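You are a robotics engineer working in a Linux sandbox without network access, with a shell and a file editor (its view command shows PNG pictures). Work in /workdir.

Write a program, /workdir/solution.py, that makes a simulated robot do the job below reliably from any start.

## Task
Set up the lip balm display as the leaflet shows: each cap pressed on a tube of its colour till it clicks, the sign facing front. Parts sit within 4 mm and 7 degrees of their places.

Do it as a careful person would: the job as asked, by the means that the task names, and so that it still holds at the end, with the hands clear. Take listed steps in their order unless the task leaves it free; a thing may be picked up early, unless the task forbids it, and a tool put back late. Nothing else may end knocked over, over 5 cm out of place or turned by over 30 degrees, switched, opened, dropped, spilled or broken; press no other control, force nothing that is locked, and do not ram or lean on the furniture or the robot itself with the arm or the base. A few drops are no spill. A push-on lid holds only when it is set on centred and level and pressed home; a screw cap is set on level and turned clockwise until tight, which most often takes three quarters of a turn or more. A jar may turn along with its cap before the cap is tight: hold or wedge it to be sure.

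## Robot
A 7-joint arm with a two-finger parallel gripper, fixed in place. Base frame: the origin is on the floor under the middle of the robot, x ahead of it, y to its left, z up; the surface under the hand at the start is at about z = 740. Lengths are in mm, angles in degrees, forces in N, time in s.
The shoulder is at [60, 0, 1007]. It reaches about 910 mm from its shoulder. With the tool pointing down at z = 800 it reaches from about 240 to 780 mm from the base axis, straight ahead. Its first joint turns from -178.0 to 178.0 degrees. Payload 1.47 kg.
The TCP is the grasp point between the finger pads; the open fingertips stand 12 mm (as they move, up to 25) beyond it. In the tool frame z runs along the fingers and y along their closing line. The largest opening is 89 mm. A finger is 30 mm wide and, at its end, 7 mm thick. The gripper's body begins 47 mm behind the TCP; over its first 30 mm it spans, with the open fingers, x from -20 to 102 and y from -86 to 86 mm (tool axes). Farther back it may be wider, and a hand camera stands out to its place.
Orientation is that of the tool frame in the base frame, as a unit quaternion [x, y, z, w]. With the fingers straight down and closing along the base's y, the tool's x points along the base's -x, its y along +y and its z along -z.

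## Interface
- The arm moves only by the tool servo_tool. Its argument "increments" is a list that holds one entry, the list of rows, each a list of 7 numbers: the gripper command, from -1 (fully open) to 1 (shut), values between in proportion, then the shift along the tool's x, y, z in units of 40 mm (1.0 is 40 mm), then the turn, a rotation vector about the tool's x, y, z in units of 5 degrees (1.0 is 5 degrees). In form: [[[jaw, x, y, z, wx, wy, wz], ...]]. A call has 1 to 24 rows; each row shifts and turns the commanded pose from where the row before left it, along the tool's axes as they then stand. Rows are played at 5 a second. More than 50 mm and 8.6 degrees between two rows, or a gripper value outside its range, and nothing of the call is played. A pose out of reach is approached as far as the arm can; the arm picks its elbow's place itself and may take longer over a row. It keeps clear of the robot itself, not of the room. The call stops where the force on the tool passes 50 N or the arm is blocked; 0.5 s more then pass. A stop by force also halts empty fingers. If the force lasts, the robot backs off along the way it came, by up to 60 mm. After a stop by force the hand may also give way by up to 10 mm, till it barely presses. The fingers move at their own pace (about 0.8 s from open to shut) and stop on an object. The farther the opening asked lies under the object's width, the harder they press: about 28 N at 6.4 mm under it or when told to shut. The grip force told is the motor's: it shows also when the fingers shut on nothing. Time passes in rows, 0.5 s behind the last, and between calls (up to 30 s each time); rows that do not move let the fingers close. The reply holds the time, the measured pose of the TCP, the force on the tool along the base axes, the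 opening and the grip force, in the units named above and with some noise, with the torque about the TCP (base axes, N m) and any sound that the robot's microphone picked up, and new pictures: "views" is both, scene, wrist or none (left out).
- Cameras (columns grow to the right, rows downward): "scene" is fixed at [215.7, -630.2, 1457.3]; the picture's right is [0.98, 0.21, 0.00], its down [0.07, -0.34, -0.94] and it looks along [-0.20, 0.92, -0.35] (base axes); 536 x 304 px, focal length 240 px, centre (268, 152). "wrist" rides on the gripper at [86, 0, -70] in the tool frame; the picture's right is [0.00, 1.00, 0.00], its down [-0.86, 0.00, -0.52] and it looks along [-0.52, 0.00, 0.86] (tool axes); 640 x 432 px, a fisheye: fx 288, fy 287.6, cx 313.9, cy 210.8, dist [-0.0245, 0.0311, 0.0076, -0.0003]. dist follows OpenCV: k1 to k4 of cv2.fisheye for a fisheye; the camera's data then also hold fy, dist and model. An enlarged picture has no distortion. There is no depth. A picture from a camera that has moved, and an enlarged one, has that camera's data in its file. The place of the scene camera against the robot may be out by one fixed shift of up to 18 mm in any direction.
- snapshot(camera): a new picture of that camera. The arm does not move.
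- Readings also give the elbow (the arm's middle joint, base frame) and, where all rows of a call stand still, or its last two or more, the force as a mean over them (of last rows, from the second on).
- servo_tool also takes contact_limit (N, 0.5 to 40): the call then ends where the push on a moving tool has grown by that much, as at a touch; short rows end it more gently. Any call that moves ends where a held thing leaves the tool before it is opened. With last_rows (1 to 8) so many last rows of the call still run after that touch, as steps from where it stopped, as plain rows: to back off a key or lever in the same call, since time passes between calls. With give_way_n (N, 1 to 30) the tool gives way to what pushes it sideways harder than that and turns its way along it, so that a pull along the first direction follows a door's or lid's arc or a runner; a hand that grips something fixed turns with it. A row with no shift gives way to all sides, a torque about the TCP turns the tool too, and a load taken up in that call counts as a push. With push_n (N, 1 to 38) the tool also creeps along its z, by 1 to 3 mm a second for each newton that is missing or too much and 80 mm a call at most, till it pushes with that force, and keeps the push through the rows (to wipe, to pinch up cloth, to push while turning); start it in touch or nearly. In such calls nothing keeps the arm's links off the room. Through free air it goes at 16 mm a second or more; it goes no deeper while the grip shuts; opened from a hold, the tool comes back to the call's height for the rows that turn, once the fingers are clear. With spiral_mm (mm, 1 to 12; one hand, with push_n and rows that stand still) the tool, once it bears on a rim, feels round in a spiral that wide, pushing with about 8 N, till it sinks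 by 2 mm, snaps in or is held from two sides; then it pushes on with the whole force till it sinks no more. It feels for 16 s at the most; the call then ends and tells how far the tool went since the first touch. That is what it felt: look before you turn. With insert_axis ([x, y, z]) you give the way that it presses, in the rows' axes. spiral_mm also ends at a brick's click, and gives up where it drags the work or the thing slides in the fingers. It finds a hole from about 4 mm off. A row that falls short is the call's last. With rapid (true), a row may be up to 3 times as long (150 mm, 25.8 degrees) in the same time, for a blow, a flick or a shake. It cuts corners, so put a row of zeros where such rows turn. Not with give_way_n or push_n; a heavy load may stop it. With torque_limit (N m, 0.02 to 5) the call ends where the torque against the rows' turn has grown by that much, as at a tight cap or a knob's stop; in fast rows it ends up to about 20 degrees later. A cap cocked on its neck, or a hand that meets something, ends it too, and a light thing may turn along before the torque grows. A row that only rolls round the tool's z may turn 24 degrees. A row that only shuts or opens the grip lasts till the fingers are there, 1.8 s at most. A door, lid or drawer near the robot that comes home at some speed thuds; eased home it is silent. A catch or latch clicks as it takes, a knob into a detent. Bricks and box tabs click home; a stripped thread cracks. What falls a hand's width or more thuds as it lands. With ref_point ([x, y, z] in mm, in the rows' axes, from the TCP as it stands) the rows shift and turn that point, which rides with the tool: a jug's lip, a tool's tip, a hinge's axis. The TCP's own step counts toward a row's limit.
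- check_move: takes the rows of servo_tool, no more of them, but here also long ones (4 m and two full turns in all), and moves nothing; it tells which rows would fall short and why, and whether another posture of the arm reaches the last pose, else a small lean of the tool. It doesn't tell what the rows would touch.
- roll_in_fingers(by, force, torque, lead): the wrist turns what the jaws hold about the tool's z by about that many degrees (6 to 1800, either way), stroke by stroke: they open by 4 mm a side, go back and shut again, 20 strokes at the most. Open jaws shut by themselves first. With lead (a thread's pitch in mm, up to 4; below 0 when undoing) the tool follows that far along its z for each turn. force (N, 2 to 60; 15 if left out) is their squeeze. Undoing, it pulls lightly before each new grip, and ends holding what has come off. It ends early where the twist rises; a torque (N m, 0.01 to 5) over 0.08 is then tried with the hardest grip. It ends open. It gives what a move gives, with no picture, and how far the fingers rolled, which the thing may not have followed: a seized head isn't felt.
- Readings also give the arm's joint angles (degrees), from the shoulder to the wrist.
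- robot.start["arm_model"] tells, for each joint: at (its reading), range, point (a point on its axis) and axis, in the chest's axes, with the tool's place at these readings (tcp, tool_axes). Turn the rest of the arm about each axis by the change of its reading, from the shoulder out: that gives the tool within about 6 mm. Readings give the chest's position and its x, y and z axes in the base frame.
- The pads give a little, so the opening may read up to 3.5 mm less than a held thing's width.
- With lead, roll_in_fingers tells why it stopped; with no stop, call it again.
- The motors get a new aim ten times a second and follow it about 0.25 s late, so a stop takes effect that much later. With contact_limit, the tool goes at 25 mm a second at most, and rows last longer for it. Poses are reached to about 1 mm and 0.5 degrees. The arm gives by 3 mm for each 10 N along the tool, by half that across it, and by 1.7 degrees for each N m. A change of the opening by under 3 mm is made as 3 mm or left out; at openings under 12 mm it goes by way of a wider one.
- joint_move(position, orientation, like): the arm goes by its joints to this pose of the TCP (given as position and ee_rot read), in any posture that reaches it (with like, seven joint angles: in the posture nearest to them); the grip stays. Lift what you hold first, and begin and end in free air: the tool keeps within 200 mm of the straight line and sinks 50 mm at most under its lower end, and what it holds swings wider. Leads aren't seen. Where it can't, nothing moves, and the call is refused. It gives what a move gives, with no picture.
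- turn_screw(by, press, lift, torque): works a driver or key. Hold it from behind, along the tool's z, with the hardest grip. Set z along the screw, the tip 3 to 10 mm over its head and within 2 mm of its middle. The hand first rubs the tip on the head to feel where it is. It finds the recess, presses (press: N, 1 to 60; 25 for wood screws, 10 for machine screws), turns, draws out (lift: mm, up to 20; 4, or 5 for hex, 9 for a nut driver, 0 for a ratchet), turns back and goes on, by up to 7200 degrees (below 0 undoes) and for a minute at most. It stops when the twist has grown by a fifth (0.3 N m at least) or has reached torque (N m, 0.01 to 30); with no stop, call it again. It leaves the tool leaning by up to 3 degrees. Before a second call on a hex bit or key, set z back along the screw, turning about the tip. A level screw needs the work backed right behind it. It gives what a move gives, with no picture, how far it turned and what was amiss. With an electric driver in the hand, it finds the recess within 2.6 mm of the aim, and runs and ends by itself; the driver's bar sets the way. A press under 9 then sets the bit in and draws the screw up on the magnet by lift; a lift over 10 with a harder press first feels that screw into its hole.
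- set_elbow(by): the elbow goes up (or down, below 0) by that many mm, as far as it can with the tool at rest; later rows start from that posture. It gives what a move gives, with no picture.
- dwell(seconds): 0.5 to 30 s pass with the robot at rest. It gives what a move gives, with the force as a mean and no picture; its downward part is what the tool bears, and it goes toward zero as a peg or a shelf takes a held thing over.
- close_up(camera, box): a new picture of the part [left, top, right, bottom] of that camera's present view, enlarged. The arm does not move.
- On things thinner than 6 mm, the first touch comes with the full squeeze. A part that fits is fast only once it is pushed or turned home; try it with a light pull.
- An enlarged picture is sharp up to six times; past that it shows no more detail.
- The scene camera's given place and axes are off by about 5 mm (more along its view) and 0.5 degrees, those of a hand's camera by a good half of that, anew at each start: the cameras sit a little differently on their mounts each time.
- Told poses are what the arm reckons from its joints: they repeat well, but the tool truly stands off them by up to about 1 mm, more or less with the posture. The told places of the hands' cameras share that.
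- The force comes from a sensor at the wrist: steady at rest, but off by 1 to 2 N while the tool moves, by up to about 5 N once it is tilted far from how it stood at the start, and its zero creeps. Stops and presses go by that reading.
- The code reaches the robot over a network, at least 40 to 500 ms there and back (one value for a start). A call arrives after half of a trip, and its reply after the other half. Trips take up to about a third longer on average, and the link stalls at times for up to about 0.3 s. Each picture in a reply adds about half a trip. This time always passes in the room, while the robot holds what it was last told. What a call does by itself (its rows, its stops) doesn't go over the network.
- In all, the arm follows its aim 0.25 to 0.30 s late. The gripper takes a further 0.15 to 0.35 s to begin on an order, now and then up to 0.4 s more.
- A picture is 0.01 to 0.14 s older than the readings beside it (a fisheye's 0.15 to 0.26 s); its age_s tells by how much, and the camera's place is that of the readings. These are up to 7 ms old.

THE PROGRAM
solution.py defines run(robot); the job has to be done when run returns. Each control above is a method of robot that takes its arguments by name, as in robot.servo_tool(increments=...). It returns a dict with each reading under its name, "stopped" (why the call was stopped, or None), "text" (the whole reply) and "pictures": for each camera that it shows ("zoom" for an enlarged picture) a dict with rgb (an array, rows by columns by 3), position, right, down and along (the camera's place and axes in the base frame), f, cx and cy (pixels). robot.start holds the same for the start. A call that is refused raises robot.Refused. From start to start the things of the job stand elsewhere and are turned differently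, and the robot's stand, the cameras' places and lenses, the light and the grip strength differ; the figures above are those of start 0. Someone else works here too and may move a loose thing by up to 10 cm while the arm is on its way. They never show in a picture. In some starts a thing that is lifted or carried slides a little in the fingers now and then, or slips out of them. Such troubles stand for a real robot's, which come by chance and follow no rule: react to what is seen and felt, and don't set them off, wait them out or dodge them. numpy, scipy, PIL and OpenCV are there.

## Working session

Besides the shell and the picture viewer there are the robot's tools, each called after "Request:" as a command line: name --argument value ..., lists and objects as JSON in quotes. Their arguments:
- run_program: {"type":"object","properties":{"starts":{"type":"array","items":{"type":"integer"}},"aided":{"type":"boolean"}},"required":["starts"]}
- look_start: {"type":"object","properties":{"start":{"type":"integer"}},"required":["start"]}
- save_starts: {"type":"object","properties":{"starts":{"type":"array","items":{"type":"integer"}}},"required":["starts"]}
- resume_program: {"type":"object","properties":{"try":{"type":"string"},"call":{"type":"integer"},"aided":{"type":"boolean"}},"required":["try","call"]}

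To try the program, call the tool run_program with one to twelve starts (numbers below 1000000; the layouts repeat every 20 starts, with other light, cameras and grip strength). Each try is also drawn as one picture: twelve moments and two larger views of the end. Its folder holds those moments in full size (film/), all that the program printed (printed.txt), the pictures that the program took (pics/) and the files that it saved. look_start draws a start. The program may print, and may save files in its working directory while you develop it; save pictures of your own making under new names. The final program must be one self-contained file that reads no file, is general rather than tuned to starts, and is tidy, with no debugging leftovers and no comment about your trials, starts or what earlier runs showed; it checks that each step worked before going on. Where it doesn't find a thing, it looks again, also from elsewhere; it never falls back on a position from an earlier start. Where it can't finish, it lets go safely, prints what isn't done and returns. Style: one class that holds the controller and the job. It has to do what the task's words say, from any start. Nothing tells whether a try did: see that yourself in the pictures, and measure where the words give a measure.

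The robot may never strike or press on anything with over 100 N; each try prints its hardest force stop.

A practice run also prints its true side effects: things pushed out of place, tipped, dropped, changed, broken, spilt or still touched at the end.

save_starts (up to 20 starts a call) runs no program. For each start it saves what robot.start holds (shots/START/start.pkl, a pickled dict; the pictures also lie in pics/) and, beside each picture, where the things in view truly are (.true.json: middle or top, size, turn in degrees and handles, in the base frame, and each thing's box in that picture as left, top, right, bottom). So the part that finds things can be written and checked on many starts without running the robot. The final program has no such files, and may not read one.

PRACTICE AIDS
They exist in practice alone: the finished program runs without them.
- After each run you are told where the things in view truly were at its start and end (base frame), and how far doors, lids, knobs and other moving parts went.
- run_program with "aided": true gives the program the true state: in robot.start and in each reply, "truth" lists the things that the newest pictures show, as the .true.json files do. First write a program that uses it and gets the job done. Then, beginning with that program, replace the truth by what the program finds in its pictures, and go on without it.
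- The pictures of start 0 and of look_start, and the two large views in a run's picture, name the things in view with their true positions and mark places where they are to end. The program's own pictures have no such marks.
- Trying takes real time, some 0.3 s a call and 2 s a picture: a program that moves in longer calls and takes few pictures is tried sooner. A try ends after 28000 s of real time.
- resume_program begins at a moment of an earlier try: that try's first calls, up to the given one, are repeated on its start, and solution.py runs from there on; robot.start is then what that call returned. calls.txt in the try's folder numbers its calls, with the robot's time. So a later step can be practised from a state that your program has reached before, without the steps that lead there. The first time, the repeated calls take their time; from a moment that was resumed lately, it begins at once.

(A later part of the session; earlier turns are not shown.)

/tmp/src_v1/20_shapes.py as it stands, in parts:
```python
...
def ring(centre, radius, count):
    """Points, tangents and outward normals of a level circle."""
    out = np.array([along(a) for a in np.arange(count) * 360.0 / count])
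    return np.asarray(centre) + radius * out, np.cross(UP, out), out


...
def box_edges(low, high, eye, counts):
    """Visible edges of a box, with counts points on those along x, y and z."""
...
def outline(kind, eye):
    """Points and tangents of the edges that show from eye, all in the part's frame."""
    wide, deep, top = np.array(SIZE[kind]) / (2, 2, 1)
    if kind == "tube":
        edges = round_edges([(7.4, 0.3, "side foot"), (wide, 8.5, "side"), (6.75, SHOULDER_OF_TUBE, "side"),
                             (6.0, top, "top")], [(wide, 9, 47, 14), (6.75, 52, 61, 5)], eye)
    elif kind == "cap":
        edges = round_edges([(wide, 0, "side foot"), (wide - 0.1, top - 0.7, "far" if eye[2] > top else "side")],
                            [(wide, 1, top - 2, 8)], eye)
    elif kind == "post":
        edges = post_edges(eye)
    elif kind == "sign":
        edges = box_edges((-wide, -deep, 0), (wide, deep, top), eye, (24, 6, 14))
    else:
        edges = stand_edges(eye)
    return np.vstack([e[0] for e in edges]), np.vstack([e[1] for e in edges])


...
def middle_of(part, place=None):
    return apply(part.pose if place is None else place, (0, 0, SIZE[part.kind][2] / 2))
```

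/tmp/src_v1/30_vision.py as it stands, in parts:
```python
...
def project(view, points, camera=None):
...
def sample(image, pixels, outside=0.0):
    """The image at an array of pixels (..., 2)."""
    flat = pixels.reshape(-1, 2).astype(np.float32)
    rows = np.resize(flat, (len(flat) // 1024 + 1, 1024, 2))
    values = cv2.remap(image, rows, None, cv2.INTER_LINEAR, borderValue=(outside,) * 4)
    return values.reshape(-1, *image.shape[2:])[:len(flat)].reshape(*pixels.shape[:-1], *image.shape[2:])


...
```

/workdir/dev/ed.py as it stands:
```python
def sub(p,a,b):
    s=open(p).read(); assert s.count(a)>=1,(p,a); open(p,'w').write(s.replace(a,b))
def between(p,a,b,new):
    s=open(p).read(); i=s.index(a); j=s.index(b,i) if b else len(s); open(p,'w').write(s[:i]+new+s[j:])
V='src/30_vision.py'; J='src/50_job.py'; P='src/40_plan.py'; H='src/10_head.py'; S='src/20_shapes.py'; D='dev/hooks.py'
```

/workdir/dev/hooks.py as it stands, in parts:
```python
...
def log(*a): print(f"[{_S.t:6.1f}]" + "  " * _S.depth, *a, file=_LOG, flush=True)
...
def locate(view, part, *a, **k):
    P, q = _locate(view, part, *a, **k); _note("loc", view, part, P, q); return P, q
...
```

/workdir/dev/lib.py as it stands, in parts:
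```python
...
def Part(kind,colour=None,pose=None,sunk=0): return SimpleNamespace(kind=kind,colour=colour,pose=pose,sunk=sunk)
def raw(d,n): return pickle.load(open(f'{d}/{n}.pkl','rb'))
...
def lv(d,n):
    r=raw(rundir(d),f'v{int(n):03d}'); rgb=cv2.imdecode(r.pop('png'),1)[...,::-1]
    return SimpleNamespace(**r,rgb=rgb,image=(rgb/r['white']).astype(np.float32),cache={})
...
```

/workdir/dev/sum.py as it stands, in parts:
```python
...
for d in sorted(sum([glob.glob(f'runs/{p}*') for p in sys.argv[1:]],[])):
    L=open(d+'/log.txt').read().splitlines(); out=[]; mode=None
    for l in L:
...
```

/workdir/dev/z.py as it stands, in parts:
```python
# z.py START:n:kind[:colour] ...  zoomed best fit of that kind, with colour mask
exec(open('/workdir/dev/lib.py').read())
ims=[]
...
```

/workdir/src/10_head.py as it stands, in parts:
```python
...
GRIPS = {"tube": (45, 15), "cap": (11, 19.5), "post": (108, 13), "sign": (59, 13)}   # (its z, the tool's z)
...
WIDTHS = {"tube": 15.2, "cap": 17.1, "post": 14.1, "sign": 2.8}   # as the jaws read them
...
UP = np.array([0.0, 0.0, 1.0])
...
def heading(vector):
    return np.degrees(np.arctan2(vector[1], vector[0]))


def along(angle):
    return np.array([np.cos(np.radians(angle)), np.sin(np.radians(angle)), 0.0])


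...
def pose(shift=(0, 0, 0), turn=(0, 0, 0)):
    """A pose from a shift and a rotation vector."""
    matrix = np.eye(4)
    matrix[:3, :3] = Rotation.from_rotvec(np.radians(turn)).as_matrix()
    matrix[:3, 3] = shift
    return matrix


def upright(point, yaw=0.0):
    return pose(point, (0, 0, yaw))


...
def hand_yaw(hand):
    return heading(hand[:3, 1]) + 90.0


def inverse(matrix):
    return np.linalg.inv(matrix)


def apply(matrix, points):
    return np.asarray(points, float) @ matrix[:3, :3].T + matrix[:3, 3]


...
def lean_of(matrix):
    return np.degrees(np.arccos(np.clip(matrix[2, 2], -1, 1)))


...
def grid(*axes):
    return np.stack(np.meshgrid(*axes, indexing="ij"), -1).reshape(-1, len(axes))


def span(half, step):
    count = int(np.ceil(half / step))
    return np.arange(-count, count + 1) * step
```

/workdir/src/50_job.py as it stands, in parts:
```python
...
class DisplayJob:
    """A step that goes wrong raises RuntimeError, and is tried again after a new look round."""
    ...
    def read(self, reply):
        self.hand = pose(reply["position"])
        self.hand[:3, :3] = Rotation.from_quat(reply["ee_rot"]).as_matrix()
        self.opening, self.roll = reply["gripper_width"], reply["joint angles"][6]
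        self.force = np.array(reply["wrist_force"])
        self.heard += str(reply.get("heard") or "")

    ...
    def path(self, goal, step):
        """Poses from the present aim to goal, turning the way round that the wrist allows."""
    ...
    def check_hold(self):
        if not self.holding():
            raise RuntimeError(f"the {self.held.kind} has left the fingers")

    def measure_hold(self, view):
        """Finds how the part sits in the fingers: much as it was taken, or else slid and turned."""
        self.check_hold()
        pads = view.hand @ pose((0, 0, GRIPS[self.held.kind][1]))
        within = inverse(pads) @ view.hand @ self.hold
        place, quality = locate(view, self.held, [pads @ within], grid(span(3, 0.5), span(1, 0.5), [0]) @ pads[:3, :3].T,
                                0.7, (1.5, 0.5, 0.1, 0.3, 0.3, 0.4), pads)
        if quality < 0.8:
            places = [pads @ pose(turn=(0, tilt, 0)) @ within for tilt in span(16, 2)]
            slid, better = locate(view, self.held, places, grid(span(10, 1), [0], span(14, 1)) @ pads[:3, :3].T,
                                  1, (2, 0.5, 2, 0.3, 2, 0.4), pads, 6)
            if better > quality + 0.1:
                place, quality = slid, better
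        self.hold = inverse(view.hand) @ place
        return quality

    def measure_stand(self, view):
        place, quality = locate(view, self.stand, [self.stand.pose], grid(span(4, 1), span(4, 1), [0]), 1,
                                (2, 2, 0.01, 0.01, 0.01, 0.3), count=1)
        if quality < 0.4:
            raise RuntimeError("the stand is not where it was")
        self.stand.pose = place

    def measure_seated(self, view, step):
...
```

View /workdir/dev/out.png

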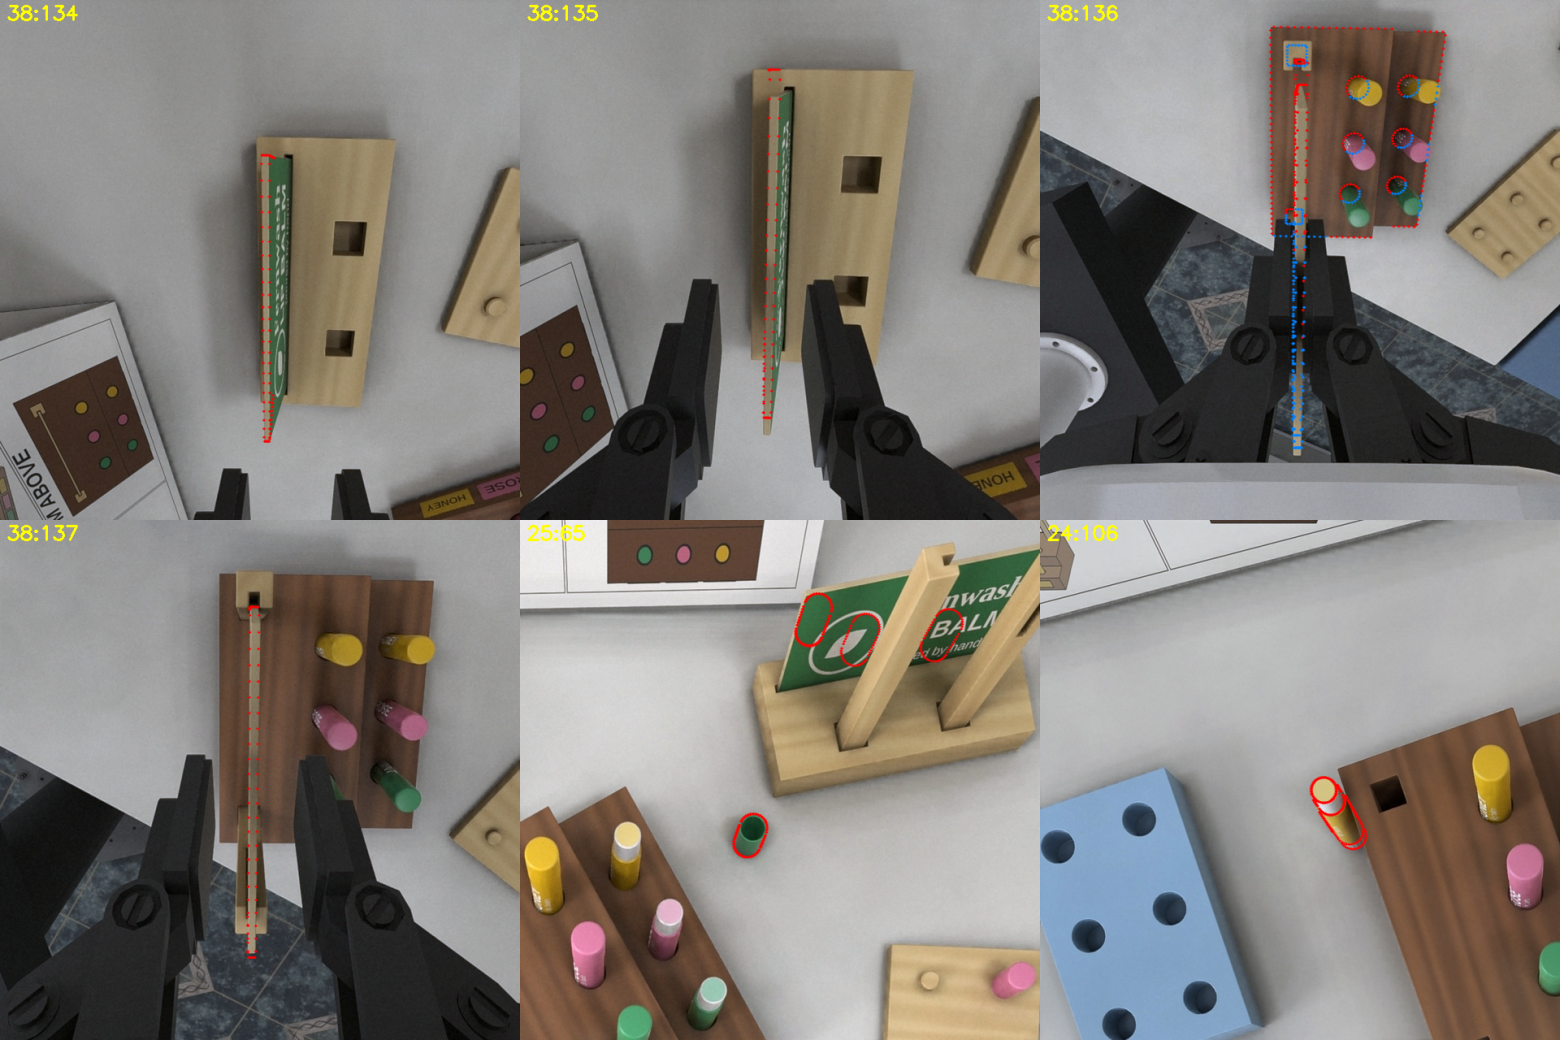

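```bash
cd /workdir; python - <<'EOF'
exec(open('/workdir/dev/lib.py').read())
import re
for d in sorted(glob.glob('/workdir/runs/0[12][078]_*')):
    if not os.path.exists(d+'/log.txt') or '010_' in d: continue
    L=open(d+'/log.txt').read().splitlines()
    for i,l in enumerate(L):
        m=re.search(r'hold v.*err \[(.*?)\] tilt (\d+)',l)
        if m:
            e=np.array(m.group(1).split(),float); a,b=[np.array(x.split(),float) for x in re.findall(r'\[([^\]]*)\]',L[i+1])[1:3]]
            if (abs(e).max()>1.6 or int(m.group(2))>1 or abs(a-b).max()>3) and int(m.group(2))<90: print(d[-11:],re.sub(r'\s+',' ',l[8:]),b-a)
H={True:[],False:[]}
for d in sorted(glob.glob('/workdir/runs/020_start*')):
    for tag,n,k,c,su,P,q in raw(d,'fits'):
        if k=='cap' and q>0.75 and tag=='loc' and P[2,3]<750 and lean_of(P)<10:
            v=lv(d,n); m=middle_of(Part(k,c,P)); T=[t for t in v.truth if 'cap' in t['name'] and np.linalg.norm(m-t['centre'])<4]
            if not T or np.linalg.norm(m-v.hand[:3,3])>170: continue
            eye=apply(inverse(P),v.camera[:3,3]); br=lambda pts: sample(v.image,project(v,apply(P,pts))).mean(1)
            disc=br(np.vstack([ring((0,0,18),r,12)[0] for r in (2,3.5,5)])); rim=br(ring((0,0,18),7.4,24)[0]); side=br(np.array([8*along(heading(eye)+a)+z*UP for a in (-25,0,25) for z in (6,10,14)]))
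            H[T[0]['tilt']>90].append((disc.mean()/side.mean(),disc.mean()/rim.mean(),disc.min()/disc.max(),disc.min()/rim.mean()))
for k in H: print(k,len(H[k])); print(np.percentile(H[k],[0,5,50,95,100],axis=0).T)
EOF
```

```text
/017_start0  hold v24 tube rose [367.4 325.5 812. ] yaw -23.0 lean 0.9 q 0.85 err [1.6 1.9 2.3] tilt 0 yaw -94.0 [ 1.66 -0.27  0.09]
/017_start0  hold v68 post [448.4 331.6 811.6] yaw -142.9 lean 0.3 q 0.81 err [1.5 0.4 0.1] tilt 0 yaw -143.0 [-3.21 -1.28 -0.01]
/017_start0  hold v72 post [343.6 242.9 812.8] yaw 37.1 lean 0.3 q 0.92 err [ 0.9 -0.2 0.3] tilt 0 yaw 36.0 [-3.06  0.18  0.01]
017_start22  hold v57 tube rose [489.3 200.5 789.3] yaw -30.7 lean 1.0 q 0.97 err [ 0.3 -2. -0.4] tilt 1 yaw -62.0 [ 0.22  0.8  -0.04]
017_start22  hold v70 cap mint [457.2 231.7 832.6] yaw 43.9 lean 4.4 q 1.00 err [-0.4 -1.7 -1.5] tilt 0 yaw -158.0 [-1.61  0.88 -0.45]
017_start22  hold v82 post [507.5 313.7 811.7] yaw -46.1 lean 0.2 q 0.94 err [ 0.7 -1.5 0.2] tilt 0 yaw -46.0 [-3.43  0.81  0.  ]
017_start22  hold v86 post [604.4 217.7 811.7] yaw 133.9 lean 0.6 q 0.86 err [ 1.9 -2.7 0.2] tilt 0 yaw 134.0 [0.8  0.29 0.01]
017_start23  hold v67 post [445.5 497.4 812.3] yaw -28.7 lean 0.5 q 0.85 err [ 1.1 -0.3 0.8] tilt 0 yaw -29.0 [-3.13  1.02 -0.02]
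017_start23  hold v75 sign [505.9 467.3 906.7] yaw -28.4 lean 0.2 q 0.95 err [ 2.1 -0.7 -0.3] tilt 0 yaw -28.0 [1.61 0.53 0.01]
018_start24  hold v73 sign [418.6 292. 907.2] yaw 51.7 lean 0.2 q 0.93 err [0.7 1.2 4.2] tilt 0 yaw 52.0 [ 1.48 -1.05  0.  ]
018_start25  hold v80 post [456.8 366.7 811.9] yaw -116.0 lean 0.1 q 0.83 err [-0.1 -0.3 0.4] tilt 0 yaw -116.0 [-3.53  0.02 -0.01]
018_start26  hold v111 tube rose [351.3 -44.5 790.3] yaw -161.7 lean 0.6 q 0.95 err [ 0.3 1.8 -0.4] tilt 0 yaw 154.0 [-2.06  0.01 -0.04]
018_start26  hold v127 cap honey [306.1 -48. 832.4] yaw -41.6 lean 0.2 q 0.85 err [ 0.1 2. -0.6] tilt 0 yaw 27.0 [-0.91  0.02 -0.01]
018_start26  hold v139 sign [ 357.3 -139.9 906.6] yaw -176.9 lean 0.2 q 0.94 err [0.4 1. 3.6] tilt 0 yaw -177.0 [ 0.37 -0.85  0.01]
018_start27  hold v105 post [ 493.9 -175.3 811.4] yaw -171.1 lean 0.3 q 0.96 err [ 0.1 0.9 -0.1] tilt 0 yaw -170.0 [-3.08 -0.94  0.01]
018_start29  hold v64 cap honey [559.3 252.2 832.4] yaw -44.9 lean 0.2 q 0.95 err [-1.7 0.2 -0.6] tilt 0 yaw 94.0 [-0.06  0.44 -0.02]
018_start29  hold v68 post [419.3 199.4 811.4] yaw 60.3 lean 0.6 q 0.92 err [-1.3 -0.7 -0.1] tilt 0 yaw 60.0 [-3.16 -0.18  0.  ]
018_start29  hold v72 post [486. 318.7 811.1] yaw -119.7 lean 0.1 q 0.83 err [-0.9 -0.1 -0.4] tilt 0 yaw -120.0 [-3.12 -0.15 -0.01]
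018_start30  hold v21 tube rose [355.3 245.5 811.9] yaw -8.7 lean 0.4 q 0.98 err [-0.5 -1.7 0.2] tilt 0 yaw -76.0 [-0.08  0.21 -0.04]
018_start30  hold v25 tube honey [362. 288.2 812.1] yaw -84.0 lean 0.1 q 0.94 err [-1. -1.7 0.3] tilt 0 yaw -51.0 [-0.46  0.37 -0.05]
018_start30  hold v65 post [297.3 180. 812.1] yaw 81.4 lean 0.3 q 0.93 err [ 0.5 -1.7 -0.4] tilt 0 yaw 81.0 [-4.13  0.33 -0.01]
018_start30  hold v69 post [318.4 314.9 811.8] yaw -98.6 lean 0.6 q 0.96 err [-0.6 -1.4 0.3] tilt 1 yaw -98.0 [-4.18  0.39 -0.01]
018_start31  hold v25 tube mint [ 490.4 -216.6 811.6] yaw 58.9 lean 0.8 q 0.94 err [-2. 0.2 -0.1] tilt 1 yaw -11.0 [-0.74  0.48 -0.04]
018_start31  hold v29 tube rose [ 479.6 -173.9 812.4] yaw -61.4 lean 0.6 q 0.92 err [-1.7 0.2 -0.4] tilt 0 yaw 178.0 [ 0.59  1.02 -0.05]
018_start31  hold v33 tube honey [ 467.2 -130. 811.8] yaw -136.0 lean 0.4 q 0.82 err [-1.8 0.3 0. ] tilt 1 yaw -167.0 [-1.05  1.38 -0.06]
018_start31  hold v41 cap rose [ 477.8 -173.1 854.2] yaw -16.6 lean 0.1 q 1.00 err [-2.2 1. 0.2] tilt 0 yaw 97.0 [-0.43  1.26 -0.01]
018_start31  hold v53 tube rose [ 524.1 -162. 788.5] yaw 74.1 lean 0.9 q 0.80 err [-1.9 -0.5 -0.3] tilt 1 yaw 32.0 [-1.3  -0.33 -0.05]
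018_start31  hold v77 post [ 413. -119.3 812.6] yaw -76.1 lean 0.4 q 0.93 err [-1. -0.6 0.1] tilt 0 yaw -76.0 [-4.37  0.22  0.01]
020_start27  hold v85 post [ 359.3 -196. 811.5] yaw 8.2 lean 0.2 q 0.92 err [-1.8 0.3 -1. ] tilt 0 yaw 7.0 [-2.11 -0.03  0.01]
020_start27  hold v89 post [ 493.8 -176.5 812.4] yaw -171.9 lean 0.4 q 0.96 err [-1.6 0.3 -0.1] tilt 0 yaw -172.0 [-3.76 -1.07  0.  ]
020_start33  hold v71 post [ 546.4 -165.9 811.5] yaw 166.7 lean 0.3 q 0.87 err [ 0.6 -3.6 3. ] tilt 0 yaw 167.0 [ 1.7  -0.9   0.01]
020_start33  hold v75 post [ 413.3 -136.6 813.2] yaw -13.5 lean 0.4 q 0.93 err [ 1.2 -0.2 0.7] tilt 0 yaw -13.0 [-5.03  0.75 -0.8 ]
020_start34  hold v47 cap honey [415.5 259.6 848.6] yaw 16.5 lean 1.0 q 1.00 err [-0.6 -1.4 -0.4] tilt 0 yaw 174.0 [-0.55  1.17  5.89]
020_start34  hold v79 post [394. 208.4 809.8] yaw 1.5 lean 0.9 q 0.93 err [ 0.3 -2.5 -1.7] tilt 0 yaw 1.0 [-4.92 -0.01  2.37]
020_start34  hold v83 sign [465.5 212.9 907.3] yaw -178.8 lean 0.3 q 0.90 err [ 0.3 -1.1 6.3] tilt 0 yaw -179.0 [3.37 1.5  0.  ]
020_start36  hold v34 tube honey [497.5 151.1 812.2] yaw -133.5 lean 0.4 q 0.98 err [-1.7 1.2 -0.6] tilt 0 yaw -139.0 [-1.06 -0.53 -0.05]
020_start36  hold v74 post [450.3 263.8 811.7] yaw -43.6 lean 0.3 q 0.81 err [1.2 2.1 2.2] tilt 0 yaw -43.0 [ 1.63 -0.56  0.01]
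020_start36  hold v78 post [544.9 171.3 810.9] yaw 136.5 lean 0.4 q 0.94 err [-0.7 1.2 -0.6] tilt 0 yaw 138.0 [-3.73 -0.14 -0.09]
020_start37  hold v48 cap mint [ 451.5 -126.2 854.2] yaw 3.2 lean 0.4 q 1.00 err [-0.5 1.9 -0.8] tilt 1 yaw 68.0 [-0.37 -0.4  -0.03]
020_start37  hold v84 post [ 415.4 -170.6 811.3] yaw 108.5 lean 6.1 q 0.92 err [ 1.3 -3.2 -0.6] tilt 0 yaw 108.0 [ 8.23 -0.31  0.89]
020_start37  hold v85 post [ 408.2 -144.6 812.8] yaw 108.2 lean 9.7 q 0.94 err [-0.8 3.3 -1.6] tilt 11 yaw 108.0 [-20.62  -0.2    1.43]
020_start38  hold v136 sign [426.4 213.2 899.4] yaw 75.9 lean 8.8 q 0.90 err [ 1. -0.7 -8. ] tilt 0 yaw 76.0 [-15.97  -0.12   4.6 ]
020_start39  hold v85 post [330.4 370.7 811.8] yaw 93.2 lean 0.4 q 0.85 err [-0. 0.8 1.3] tilt 0 yaw 93.0 [-3.07  0.41 -0.09]
True 6
[[0.25 0.25 0.36 0.41 0.41]
 [0.23 0.24 0.41 0.55 0.58]
 [0.34 0.35 0.43 0.56 0.57]
 [0.15 0.15 0.25 0.37 0.4 ]]
False 122
[[1.07 1.2  1.64 1.93 2.22]
 [0.77 0.82 1.01 1.16 1.32]
 [0.56 0.65 0.85 0.95 0.96]
 [0.59 0.69 0.94 1.07 1.16]]
```

```bash
cd /workdir; python - <<'EOF'
exec(open('dev/ed.py').read())
sub(S,'''        edges = box_edges((-wide, -deep, 0), (wide, deep, top), eye, (24, 6, 14))''','''        edges = box_edges((-wide, -deep, 0), (wide, deep, top), eye, (24, 5, 14) if abs(eye[1]) > 30 else (12, 14, 5))''')
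between(J,'    def measure_hold(self','    def measure_stand','''    def measure_hold(self, view):
        """Finds how the part sits in the fingers: much as it was taken, slid down, or turned too."""
        self.check_hold()
        pads = view.hand @ pose((0, 0, GRIPS[self.held.kind][1]))
        place, frame = view.hand @ self.hold, upright(pads[:3, 3], hand_yaw(view.hand))

        def fit(tilts, reach, drops, step, play, count):
            places = [pads @ pose(turn=(0, tilt, 0)) @ inverse(pads) @ place for tilt in tilts]
            shifts = grid(span(reach, step), span(1.4, 0.7), drops) @ frame[:3, :3].T
            return locate(view, self.held, places, shifts, 0.7, (1.5, 0.5, *play, 0.4), frame, count)
        reach = 12 if self.held.kind == "sign" else 6
        found, quality = fit([0], reach, [0], 0.5, (0.1, 0.3, 0.3), 3)
        slid, better = fit([0], reach, -np.arange(-2, 13.0), 0.7, (2, 0.3, 0.3), 5)
        if better > quality - 0.02 and abs(slid[2, 3] - place[2, 3]) > 1.3:
            found, quality = slid, better
        if quality < 0.7:
            turned, better = fit(span(16, 2), 10, span(12, 1.5), 1, (2, 0.3, 2), 6)
            if better > quality + 0.2:
                found, quality = turned, better
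        self.hold = inverse(view.hand) @ found
        return quality

''')
EOF
cat > dev/th.py <<'EOF'
exec(open('/workdir/dev/lib.py').read())
import re,collections
from multiprocessing import Pool
N={"tube": "lip balm", "cap": "balm cap", "post": "sign post", "sign": "display sign"}
def one(d):
    L=open(d+'/log.txt').read().splitlines(); F={f[1]:f for f in raw(d,'fits') if f[0]=='hold'}; out=[]
    for i,l in enumerate(L):
        m=re.search(r'hold v(\d+).*err .* tilt (\d+)',l)
        if not m or int(m.group(2))>5: continue
        n=int(m.group(1)); _,_,k,c,su,P,q=F[n]
        if len(sys.argv)>2 and k not in sys.argv[2:]: continue
        v=lv(d,n); a=np.array(re.findall(r'\[([^\]]*)\]',L[i+1])[1].split(),float)
        prior=upright(apply(v.hand,a),heading(P[:3,0])); j=DisplayJob.__new__(DisplayJob); j.held=Part(k,c); j.hold=inverse(v.hand)@prior; j.opening=WIDTHS[k]
        q2=j.measure_hold(v); Q=v.hand@j.hold
        t=min([t for t in v.truth if N[k] in t['name']],key=lambda t:np.linalg.norm(middle_of(j.held,Q)-t['centre']))
        R=upright((0,0,0),hand_yaw(v.hand))[:3,:3]
        out.append((k,d[-11:],n,(middle_of(j.held,P)-t['centre'])@R,(middle_of(j.held,Q)-t['centre'])@R,q,q2,lean_of(Q),Q[2,3]-prior[2,3]))
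    return out
cv2.setNumThreads(1)
with Pool(os.cpu_count()) as p: R=sum(p.map(one,[d for d in sorted(glob.glob(f'/workdir/runs/{sys.argv[1]}_*')) if os.path.exists(d+'/fits.pkl')]),[])
for k in N:
    r=[x for x in R if x[0]==k]
    if not r: continue
    print(k,len(r),'old mean',np.mean([x[3] for x in r],0),'sd',np.std([x[3] for x in r],0),'new mean',np.mean([x[4] for x in r],0),'sd',np.std([x[4] for x in r],0),'qmin',round(min(x[6] for x in r),2))
    for x in r:
        if abs(x[3][2])>1.5 or abs(x[4][2])>1.3 or abs(x[8])>1 or x[7]>1.5 or abs(x[4][0])>2.2: print('   ',x[1],x[2],'old',x[3].round(1),'new',x[4].round(1),'q %.2f %.2f lean %.1f dz %.1f'%x[5:])
EOF
nproc; time python dev/th.py '0[12][078]'
```

```text
2
tube 137 old mean [-0.44 -0.14 -0.08] sd [0.79 0.68 0.43] new mean [-0.45 -0.14 -0.09] sd [0.78 0.69 0.45] qmin 0.76
    /017_start0 24 old [ 2.5 -0.1  2.3] new [ 1.  -0.1  0.4] q 0.85 0.96 lean 0.2 dz -2.0
    018_start28 47 old [-0.9  0.9 -0.8] new [-1.9  0.9 -2.8] q 0.87 0.82 lean 0.1 dz -1.9
    018_start31 53 old [-2.   0.  -0.3] new [-0.9 -0.   1. ] q 0.80 0.92 lean 0.8 dz 1.3
    020_start38 25 old [ 0.1 -0.3 -0.7] new [ 1.2 -0.3  0.6] q 0.87 0.99 lean 0.4 dz 1.3
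cap 132 old mean [-0.49 -0.14 -0.18] sd [0.7  0.62 0.39] new mean [-0.47 -0.14 -0.16] sd [0.7  0.63 0.36] qmin 0.85
    /017_start0 64 old [-1.1 -1.2 -1.6] new [ 0.  -1.2 -0.3] q 0.86 1.00 lean 0.0 dz 1.3
    017_start22 70 old [-1.5 -1.  -1.5] new [-0.3 -1.1 -0.3] q 1.00 1.00 lean 0.0 dz 1.6
    020_start34 47 old [-1.  -1.2 -0.4] new [-0.7 -1.2 -0.1] q 1.00 1.00 lean 0.1 dz -5.6
post 42 old mean [-0.13  0.08  0.01] sd [1.28 0.68 0.78] new mean [-0.35  0.05  0.02] sd [1.02 0.71 0.79] qmin 0.71
    018_start25 80 old [-0.3 -0.   0.4] new [2.7 0.1 2.3] q 0.83 0.92 lean 0.1 dz 1.9
    018_start26 131 old [-0.2 -0.1  0.7] new [1.1 0.3 2.2] q 0.75 0.84 lean 0.4 dz 1.5
    018_start28 67 old [-1.5  0.2 -0.3] new [-3.4  0.1 -2. ] q 0.84 0.91 lean 0.5 dz -1.7
    018_start29 68 old [-1.2  0.8 -0.1] new [1.  1.1 1.6] q 0.92 0.95 lean 0.5 dz 1.7
    020_start32 78 old [ 0.4  0.2 -0.4] new [1.3 0.2 1. ] q 0.85 0.87 lean 0.1 dz 1.4
    020_start33 71 old [3.4 1.4 3. ] new [-0.5  1.4  0.1] q 0.87 0.94 lean 0.0 dz -2.9
    020_start34 79 old [-2.5 -0.3 -1.7] new [-1.3 -0.7  0.7] q 0.93 0.73 lean 0.5 dz -0.0
    020_start36 74 old [2.3 0.6 2.2] new [-1.3  0.3 -0.9] q 0.81 0.97 lean 0.3 dz -3.1
    020_start39 85 old [-0.  -0.8  1.3] new [-1.4 -0.6 -0.9] q 0.85 0.92 lean 0.2 dz -2.7
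sign 21 old mean [0.32 0.01 0.22] sd [0.78 0.76 2.55] new mean [0.64 0.04 0.64] sd [1.08 0.73 1.44] qmin 0.89
    017_start22 90 old [ 0.9 -1.1  0.7] new [ 1.1 -1.1  2.4] q 0.82 0.90 lean 0.4 dz 1.8
    017_start23 75 old [ 2.2  0.3 -0.3] new [ 2.3  0.4 -2.6] q 0.95 0.97 lean 0.0 dz -2.3
    018_start21 89 old [-0.1  0.4 -0.3] new [0.3 0.3 1.9] q 0.98 0.96 lean 0.2 dz 2.2
    018_start24 73 old [1.3 0.2 4.2] new [0.7 0.3 0.3] q 0.93 0.96 lean 0.2 dz -3.9
    018_start26 139 old [0.5 1.  3.6] new [0.5 1.  3.6] q 0.94 0.98 lean 0.2 dz -0.0
    020_start34 83 old [ 0.3 -1.1  6.3] new [ 0.5 -1.1  4. ] q 0.90 1.00 lean 0.5 dz -2.3
    020_start36 82 old [-0.6 -0.4 -0.3] new [ 4.3 -0.4  1.6] q 0.89 1.00 lean 0.0 dz 1.8
    020_start37 93 old [-0.8  1.  -0.7] new [-0.2  0.8  0.8] q 0.96 0.98 lean 0.2 dz 1.5
    020_start38 136 old [-0.4 -1.1 -8. ] new [ 0.1 -0.8  1.7] q 0.90 0.96 lean 0.1 dz 1.5
real	0m40.103s
user	1m17.024s
sys	0m2.014s
```

```bash
cd /workdir && cat build.sh && wc -l src/* && cat src/10_head.py src/20_shapes.py
```

```text
#!/bin/bash
cd /workdir
cat src/*.py > solution.py
if [ "$1" != final ]; then cat dev/hooks.py >> solution.py; fi
python -c "import solution" && rm -rf __pycache__ && wc -l solution.py
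  126 src/10_head.py
  146 src/20_shapes.py
  256 src/30_vision.py
   85 src/40_plan.py
  596 src/50_job.py
 1209 total
"""Sets up the lip balm display in the order of its leaflet.

Parts are found by fitting their outlines to close-ups of the wrist camera, whose mount is first
calibrated on the stand. Each part is measured again in the fingers, in the same picture as the
place that it goes to, and is then set in by touch.

Poses are 4 x 4 matrices, lengths mm, angles degrees. A part's frame lies in the middle of its foot
with z along its height. Stand and sign face their -y; a post's slot opens to its +x.
"""
from types import SimpleNamespace

import cv2
import numpy as np
from scipy.optimize import least_squares
from scipy.spatial.transform import Rotation

# The kit
TABLE = 740.0
COLUMNS = {"mint": -45.0, "rose": 0.0, "honey": 45.0}   # the stand's x, as the leaflet shows
ROWS = {"back": (1.8, 52.0), "front": (-45.3, 30.0)}    # the stand's y, and the step's height
STEP_Y = -23.0
TUBE_HOLE, TUBE_DEPTH = 8.7, 20.0
POST_X, POST_Y, POST_HOLE, POST_DEPTH = 68.1, 49.9, 7.35, 30.0
SHOULDER_OF_TUBE = 49.0
SLOT_DEPTH = 47.0
SIZE = {"stand": (176.0, 140.0, 52.0), "tube": (15.3, 15.3, 62.5), "cap": (16.1, 16.1, 18.0),
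        "post": (14.0, 14.0, 125.0), "sign": (132.0, 3.0, 70.0)}
RESTS = {"tube": (5, 16), "cap": (8, 0), "post": (4, 16), "sign": (6, 13)}   # in its holder: (height, hidden)
HOLDERS = {"tube": (28, 28, 20), "cap": (24, 24, 9), "post": (30, 30, 18), "sign": (78, 16, 18)}   # round a part
SINKS = {"tube": TUBE_DEPTH, "cap": SIZE["tube"][2] - SHOULDER_OF_TUBE, "post": POST_DEPTH, "sign": SLOT_DEPTH}
PATCHES = {"tube": (None, 5, 45, 24), "cap": (None, 5, 45, 24),   # (colour, least and most size, radius)
           "post": ("wood", 18, 150, 80), "sign": ("mint", 22, 110, 60)}
KIT_RADIUS = 500.0   # round the stand
TURNS = {"tube": 15, "cap": 15, "post": 90, "sign": 180}   # steps of yaw at which it can be gripped
GRIPS = {"tube": (45, 15), "cap": (11, 19.5), "post": (108, 13), "sign": (59, 13)}   # (its z, the tool's z)
LYING_GRIPS = {"tube": (34, 25), "cap": (17.5, 1), "post": (100, 90)}   # its z at the fingertips
WIDTHS = {"tube": 15.2, "cap": 17.1, "post": 14.1, "sign": 2.8}   # as the jaws read them

# The robot
SHOULDER = np.array([60.0, 0.0, 1007.0])
ARM_LENGTH = 642.0   # shoulder to wrist, not quite stretched
WRIST_BEHIND, WRIST_ASIDE = 246.8, 76.0   # from the TCP
WRIST_ROLL = 140.0
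FINGERTIP, FINGER_HALF = 25.0, 15.5   # beyond the TCP at small openings; half a finger's width
FULL_OPENING, OPEN = 89.0, 25.0
GIVE = 0.3   # mm per N
ATTEMPTS = 6
UP = np.array([0.0, 0.0, 1.0])


# ---------------------------------------------------------------- poses

def wrap(angle):
    return (angle + 180.0) % 360.0 - 180.0


def heading(vector):
    return np.degrees(np.arctan2(vector[1], vector[0]))


def along(angle):
    return np.array([np.cos(np.radians(angle)), np.sin(np.radians(angle)), 0.0])


def unit(vector):
    return vector / np.maximum(np.linalg.norm(vector, axis=-1, keepdims=True), 1e-9)


def pose(shift=(0, 0, 0), turn=(0, 0, 0)):
    """A pose from a shift and a rotation vector."""
    matrix = np.eye(4)
    matrix[:3, :3] = Rotation.from_rotvec(np.radians(turn)).as_matrix()
    matrix[:3, 3] = shift
    return matrix


def upright(point, yaw=0.0):
    return pose(point, (0, 0, yaw))


def hand_pose(point, yaw, pitch=0.0):
    """Fingers down, the camera's side toward yaw; pitch raises that side."""
    return upright(point, yaw) @ pose(turn=(180, 0, 0)) @ pose(turn=(0, pitch, 0))


def hand_yaw(hand):
    return heading(hand[:3, 1]) + 90.0


def inverse(matrix):
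    return np.linalg.inv(matrix)


def apply(matrix, points):
    return np.asarray(points, float) @ matrix[:3, :3].T + matrix[:3, 3]


def shifted(matrix, shift):
    return pose(shift) @ matrix


def raised(matrix, height):
    return shifted(matrix, height * UP)


def turn_of(matrix):
    return np.degrees(Rotation.from_matrix(matrix[:3, :3]).as_rotvec())


def lean_of(matrix):
    return np.degrees(np.arccos(np.clip(matrix[2, 2], -1, 1)))


def gap(a, b):
    """The level distance between two poses."""
    return np.linalg.norm(a[:2, 3] - b[:2, 3])


def grid(*axes):
    return np.stack(np.meshgrid(*axes, indexing="ij"), -1).reshape(-1, len(axes))


def span(half, step):
    count = int(np.ceil(half / step))
    return np.arange(-count, count + 1) * step


# ---------------------------------------------------------------- shapes of the parts

def ring(centre, radius, count):
    """Points, tangents and outward normals of a level circle."""
    out = np.array([along(a) for a in np.arange(count) * 360.0 / count])
    return np.asarray(centre) + radius * out, np.cross(UP, out), out


def segment(a, b, count):
    a, b = np.asarray(a, float), np.asarray(b, float)
    return a + np.outer((np.arange(count) + 0.5) / count, b - a), np.tile(unit(b - a), (count, 1))


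def polyline(corners, spacing):
    return [segment(a, b, max(3, int(np.linalg.norm(np.subtract(a, b)) / spacing)))
            for a, b in zip(corners, corners[1:])]


def round_edges(rings, sides, eye):
    """Visible edges of a turned part; rings are (radius, z, faces), faces being 'side',
    'top' (all round, seen from above), 'foot' (from below) or 'far' (the half turned away)."""
    edges = []
    for radius, z, faces in rings:
        points, tangents, out = ring((0, 0, z), radius, 36)
        near = ((eye - points) * out).sum(1) > 0
        seen = (("side" in faces) & near | ("far" in faces and eye[2] > z) & ~near
                | ("top" in faces and eye[2] > z) | ("foot" in faces and eye[2] < z))
        edges.append((points[seen], tangents[seen]))
    distance = np.hypot(*eye[:2])
    for radius, low, high, count in sides:
        if distance > radius and distance > 0.1 * abs(eye[2]):
            for side in (-1, 1):
                foot = radius * along(heading(eye) + side * np.degrees(np.arccos(radius / distance)))
                edges.append(segment(foot + low * UP, foot + high * UP, count))
    return edges


def box_edges(low, high, eye, counts):
    """Visible edges of a box, with counts points on those along x, y and z."""
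    limits, edges = np.array([low, high], float), []
    for axis in range(3):
        others = [(axis + 1) % 3, (axis + 2) % 3]
        for sides in ((0, 0), (0, 1), (1, 0), (1, 1)):
            ends = limits.copy()
            ends[:, others] = limits[sides, others]
            if ((eye - ends[0])[others] * (2 * np.array(sides) - 1) > 0).any():
                edges.append(segment(ends[0], ends[1], counts[axis]))
    return edges


def stand_edges(eye):
    edges = [ring((x, y, z), TUBE_HOLE, 20)[:2] for x in COLUMNS.values() for y, z in ROWS.values()]
    (wide, deep, top), low = np.array(SIZE["stand"]) / (2, 2, 1), ROWS["front"][1]
    square = POST_HOLE * np.array([(-1, -1, 0), (1, -1, 0), (1, 1, 0), (-1, 1, 0), (-1, -1, 0)])
    for side in (-1, 1):
        edges += polyline(square + (side * POST_X, POST_Y, top), 2.4)
        if side * eye[0] < wide:
            edges += polyline([(side * wide, STEP_Y, top), (side * wide, deep, top)], 5)
            edges += polyline([(side * wide, -deep, low), (side * wide, -45, low)], 5)
    if eye[1] < deep:
        edges += polyline([(-wide, deep, top), (wide, deep, top)], 5)
    if eye[1] > -deep:
        edges += polyline([(-wide, -deep, low), (wide, -deep, low)], 5)
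    return edges


def post_edges(eye):
    half, top, lip, back = 6.82, SIZE["post"][2] - 0.2, 2.2, 1.0
    edges = [(points, tangents) for points, tangents in box_edges((-half, -half, 0), (half, half, top), eye, (10, 10, 14))
             if points[0, 2] < top]
    if eye[2] > top:
        corners = [(back, lip), (half, lip), (half, half), (-half, half)]
        corners += [(x, -y) for x, y in corners[::-1]] + corners[:1]
        edges += polyline([(x, y, top) for x, y in corners], 1.3)
    if eye[0] > half:
        edges += [segment((half, y, top - SLOT_DEPTH), (half, y, top), 8) for y in (-lip, lip)]
    return edges


def outline(kind, eye):
    """Points and tangents of the edges that show from eye, all in the part's frame."""
    wide, deep, top = np.array(SIZE[kind]) / (2, 2, 1)
    if kind == "tube":
        edges = round_edges([(7.4, 0.3, "side foot"), (wide, 8.5, "side"), (6.75, SHOULDER_OF_TUBE, "side"),
                             (6.0, top, "top")], [(wide, 9, 47, 14), (6.75, 52, 61, 5)], eye)
    elif kind == "cap":
        edges = round_edges([(wide, 0, "side foot"), (wide - 0.1, top - 0.7, "far" if eye[2] > top else "side")],
                            [(wide, 1, top - 2, 8)], eye)
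    elif kind == "post":
        edges = post_edges(eye)
    elif kind == "sign":
        edges = box_edges((-wide, -deep, 0), (wide, deep, top), eye, (24, 5, 14) if abs(eye[1]) > 30 else (12, 14, 5))
    else:
        edges = stand_edges(eye)
    return np.vstack([e[0] for e in edges]), np.vstack([e[1] for e in edges])


def skin(kind, colour, eye):
    """The colour of the part's faces that show from eye, and points on them, in its frame."""
    wide, deep, top = np.array(SIZE[kind]) / (2, 2, 1)
    if kind == "stand":
        columns = [-82, -58, -22, 22, 58, 82]
        return "brown", np.vstack([grid(columns, [-12, 25, 63], [top]), grid(columns, [-58], [ROWS["front"][1]])])
    if kind == "sign" and abs(eye[1]) > 30:
        return "mint" if eye[1] < 0 else "wood", grid(span(55, 22), [0], [20, 40, 62])
    if kind == "sign":
        return "wood", grid(span(55, 11), [0], [top])
    flank = np.array([0.85 * wide * along(heading(eye) + a) for a in (-50, -15, 15, 50)])
    if kind == "post":
        return "wood", np.vstack([flank + z * UP for z in (30, 50, 70, 90, 110)])
    faces = [ring((0, 0, top), 0.55 * wide, 8)[0]] if eye[2] > top else []
    if np.hypot(*eye[:2]) > 0.35 * abs(eye[2] - top) or not faces:
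        faces += [flank + z * UP for z in ((24, 34, 44) if kind == "tube" else (4, 9, 14))]
    return colour, np.vstack(faces)


def finger_boxes(opening):
    """The boxes (low, high) of the fingers and their links in the tool frame."""
    half = opening / 2
    reach = FINGERTIP - 13.0 * (opening / FULL_OPENING) ** 3
    boxes = []
    for x, inner, outer, near, far in ((15.5, 0.0, 7.5, -45, 0), (11, 7, 14, -50, -18), (18, -1, 28, -72, -40)):
        boxes += [((-x, half + inner, reach + near), (x, half + outer, reach + far)),
                  ((-x, -half - outer, reach + near), (x, -half - inner, reach + far))]
    return boxes + [((-40, -56, -150), (40, 56, -47))]



def box_of(part, place=None):
    """The part's box: (pose, low, high)."""
    wide, deep, top = np.array(SIZE[part.kind]) / (2, 2, 1)
    return part.pose if place is None else place, np.array([-wide, -deep, 0]), np.array([wide, deep, top])


def corners_of(box):
    return apply(box[0], grid(*zip(box[1], box[2])))


def distance(points, box):
    local = apply(inverse(box[0]), points)
    return np.linalg.norm(local - np.clip(local, box[1], box[2]), axis=-1)


def middle_of(part, place=None):
    return apply(part.pose if place is None else place, (0, 0, SIZE[part.kind][2] / 2))
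```

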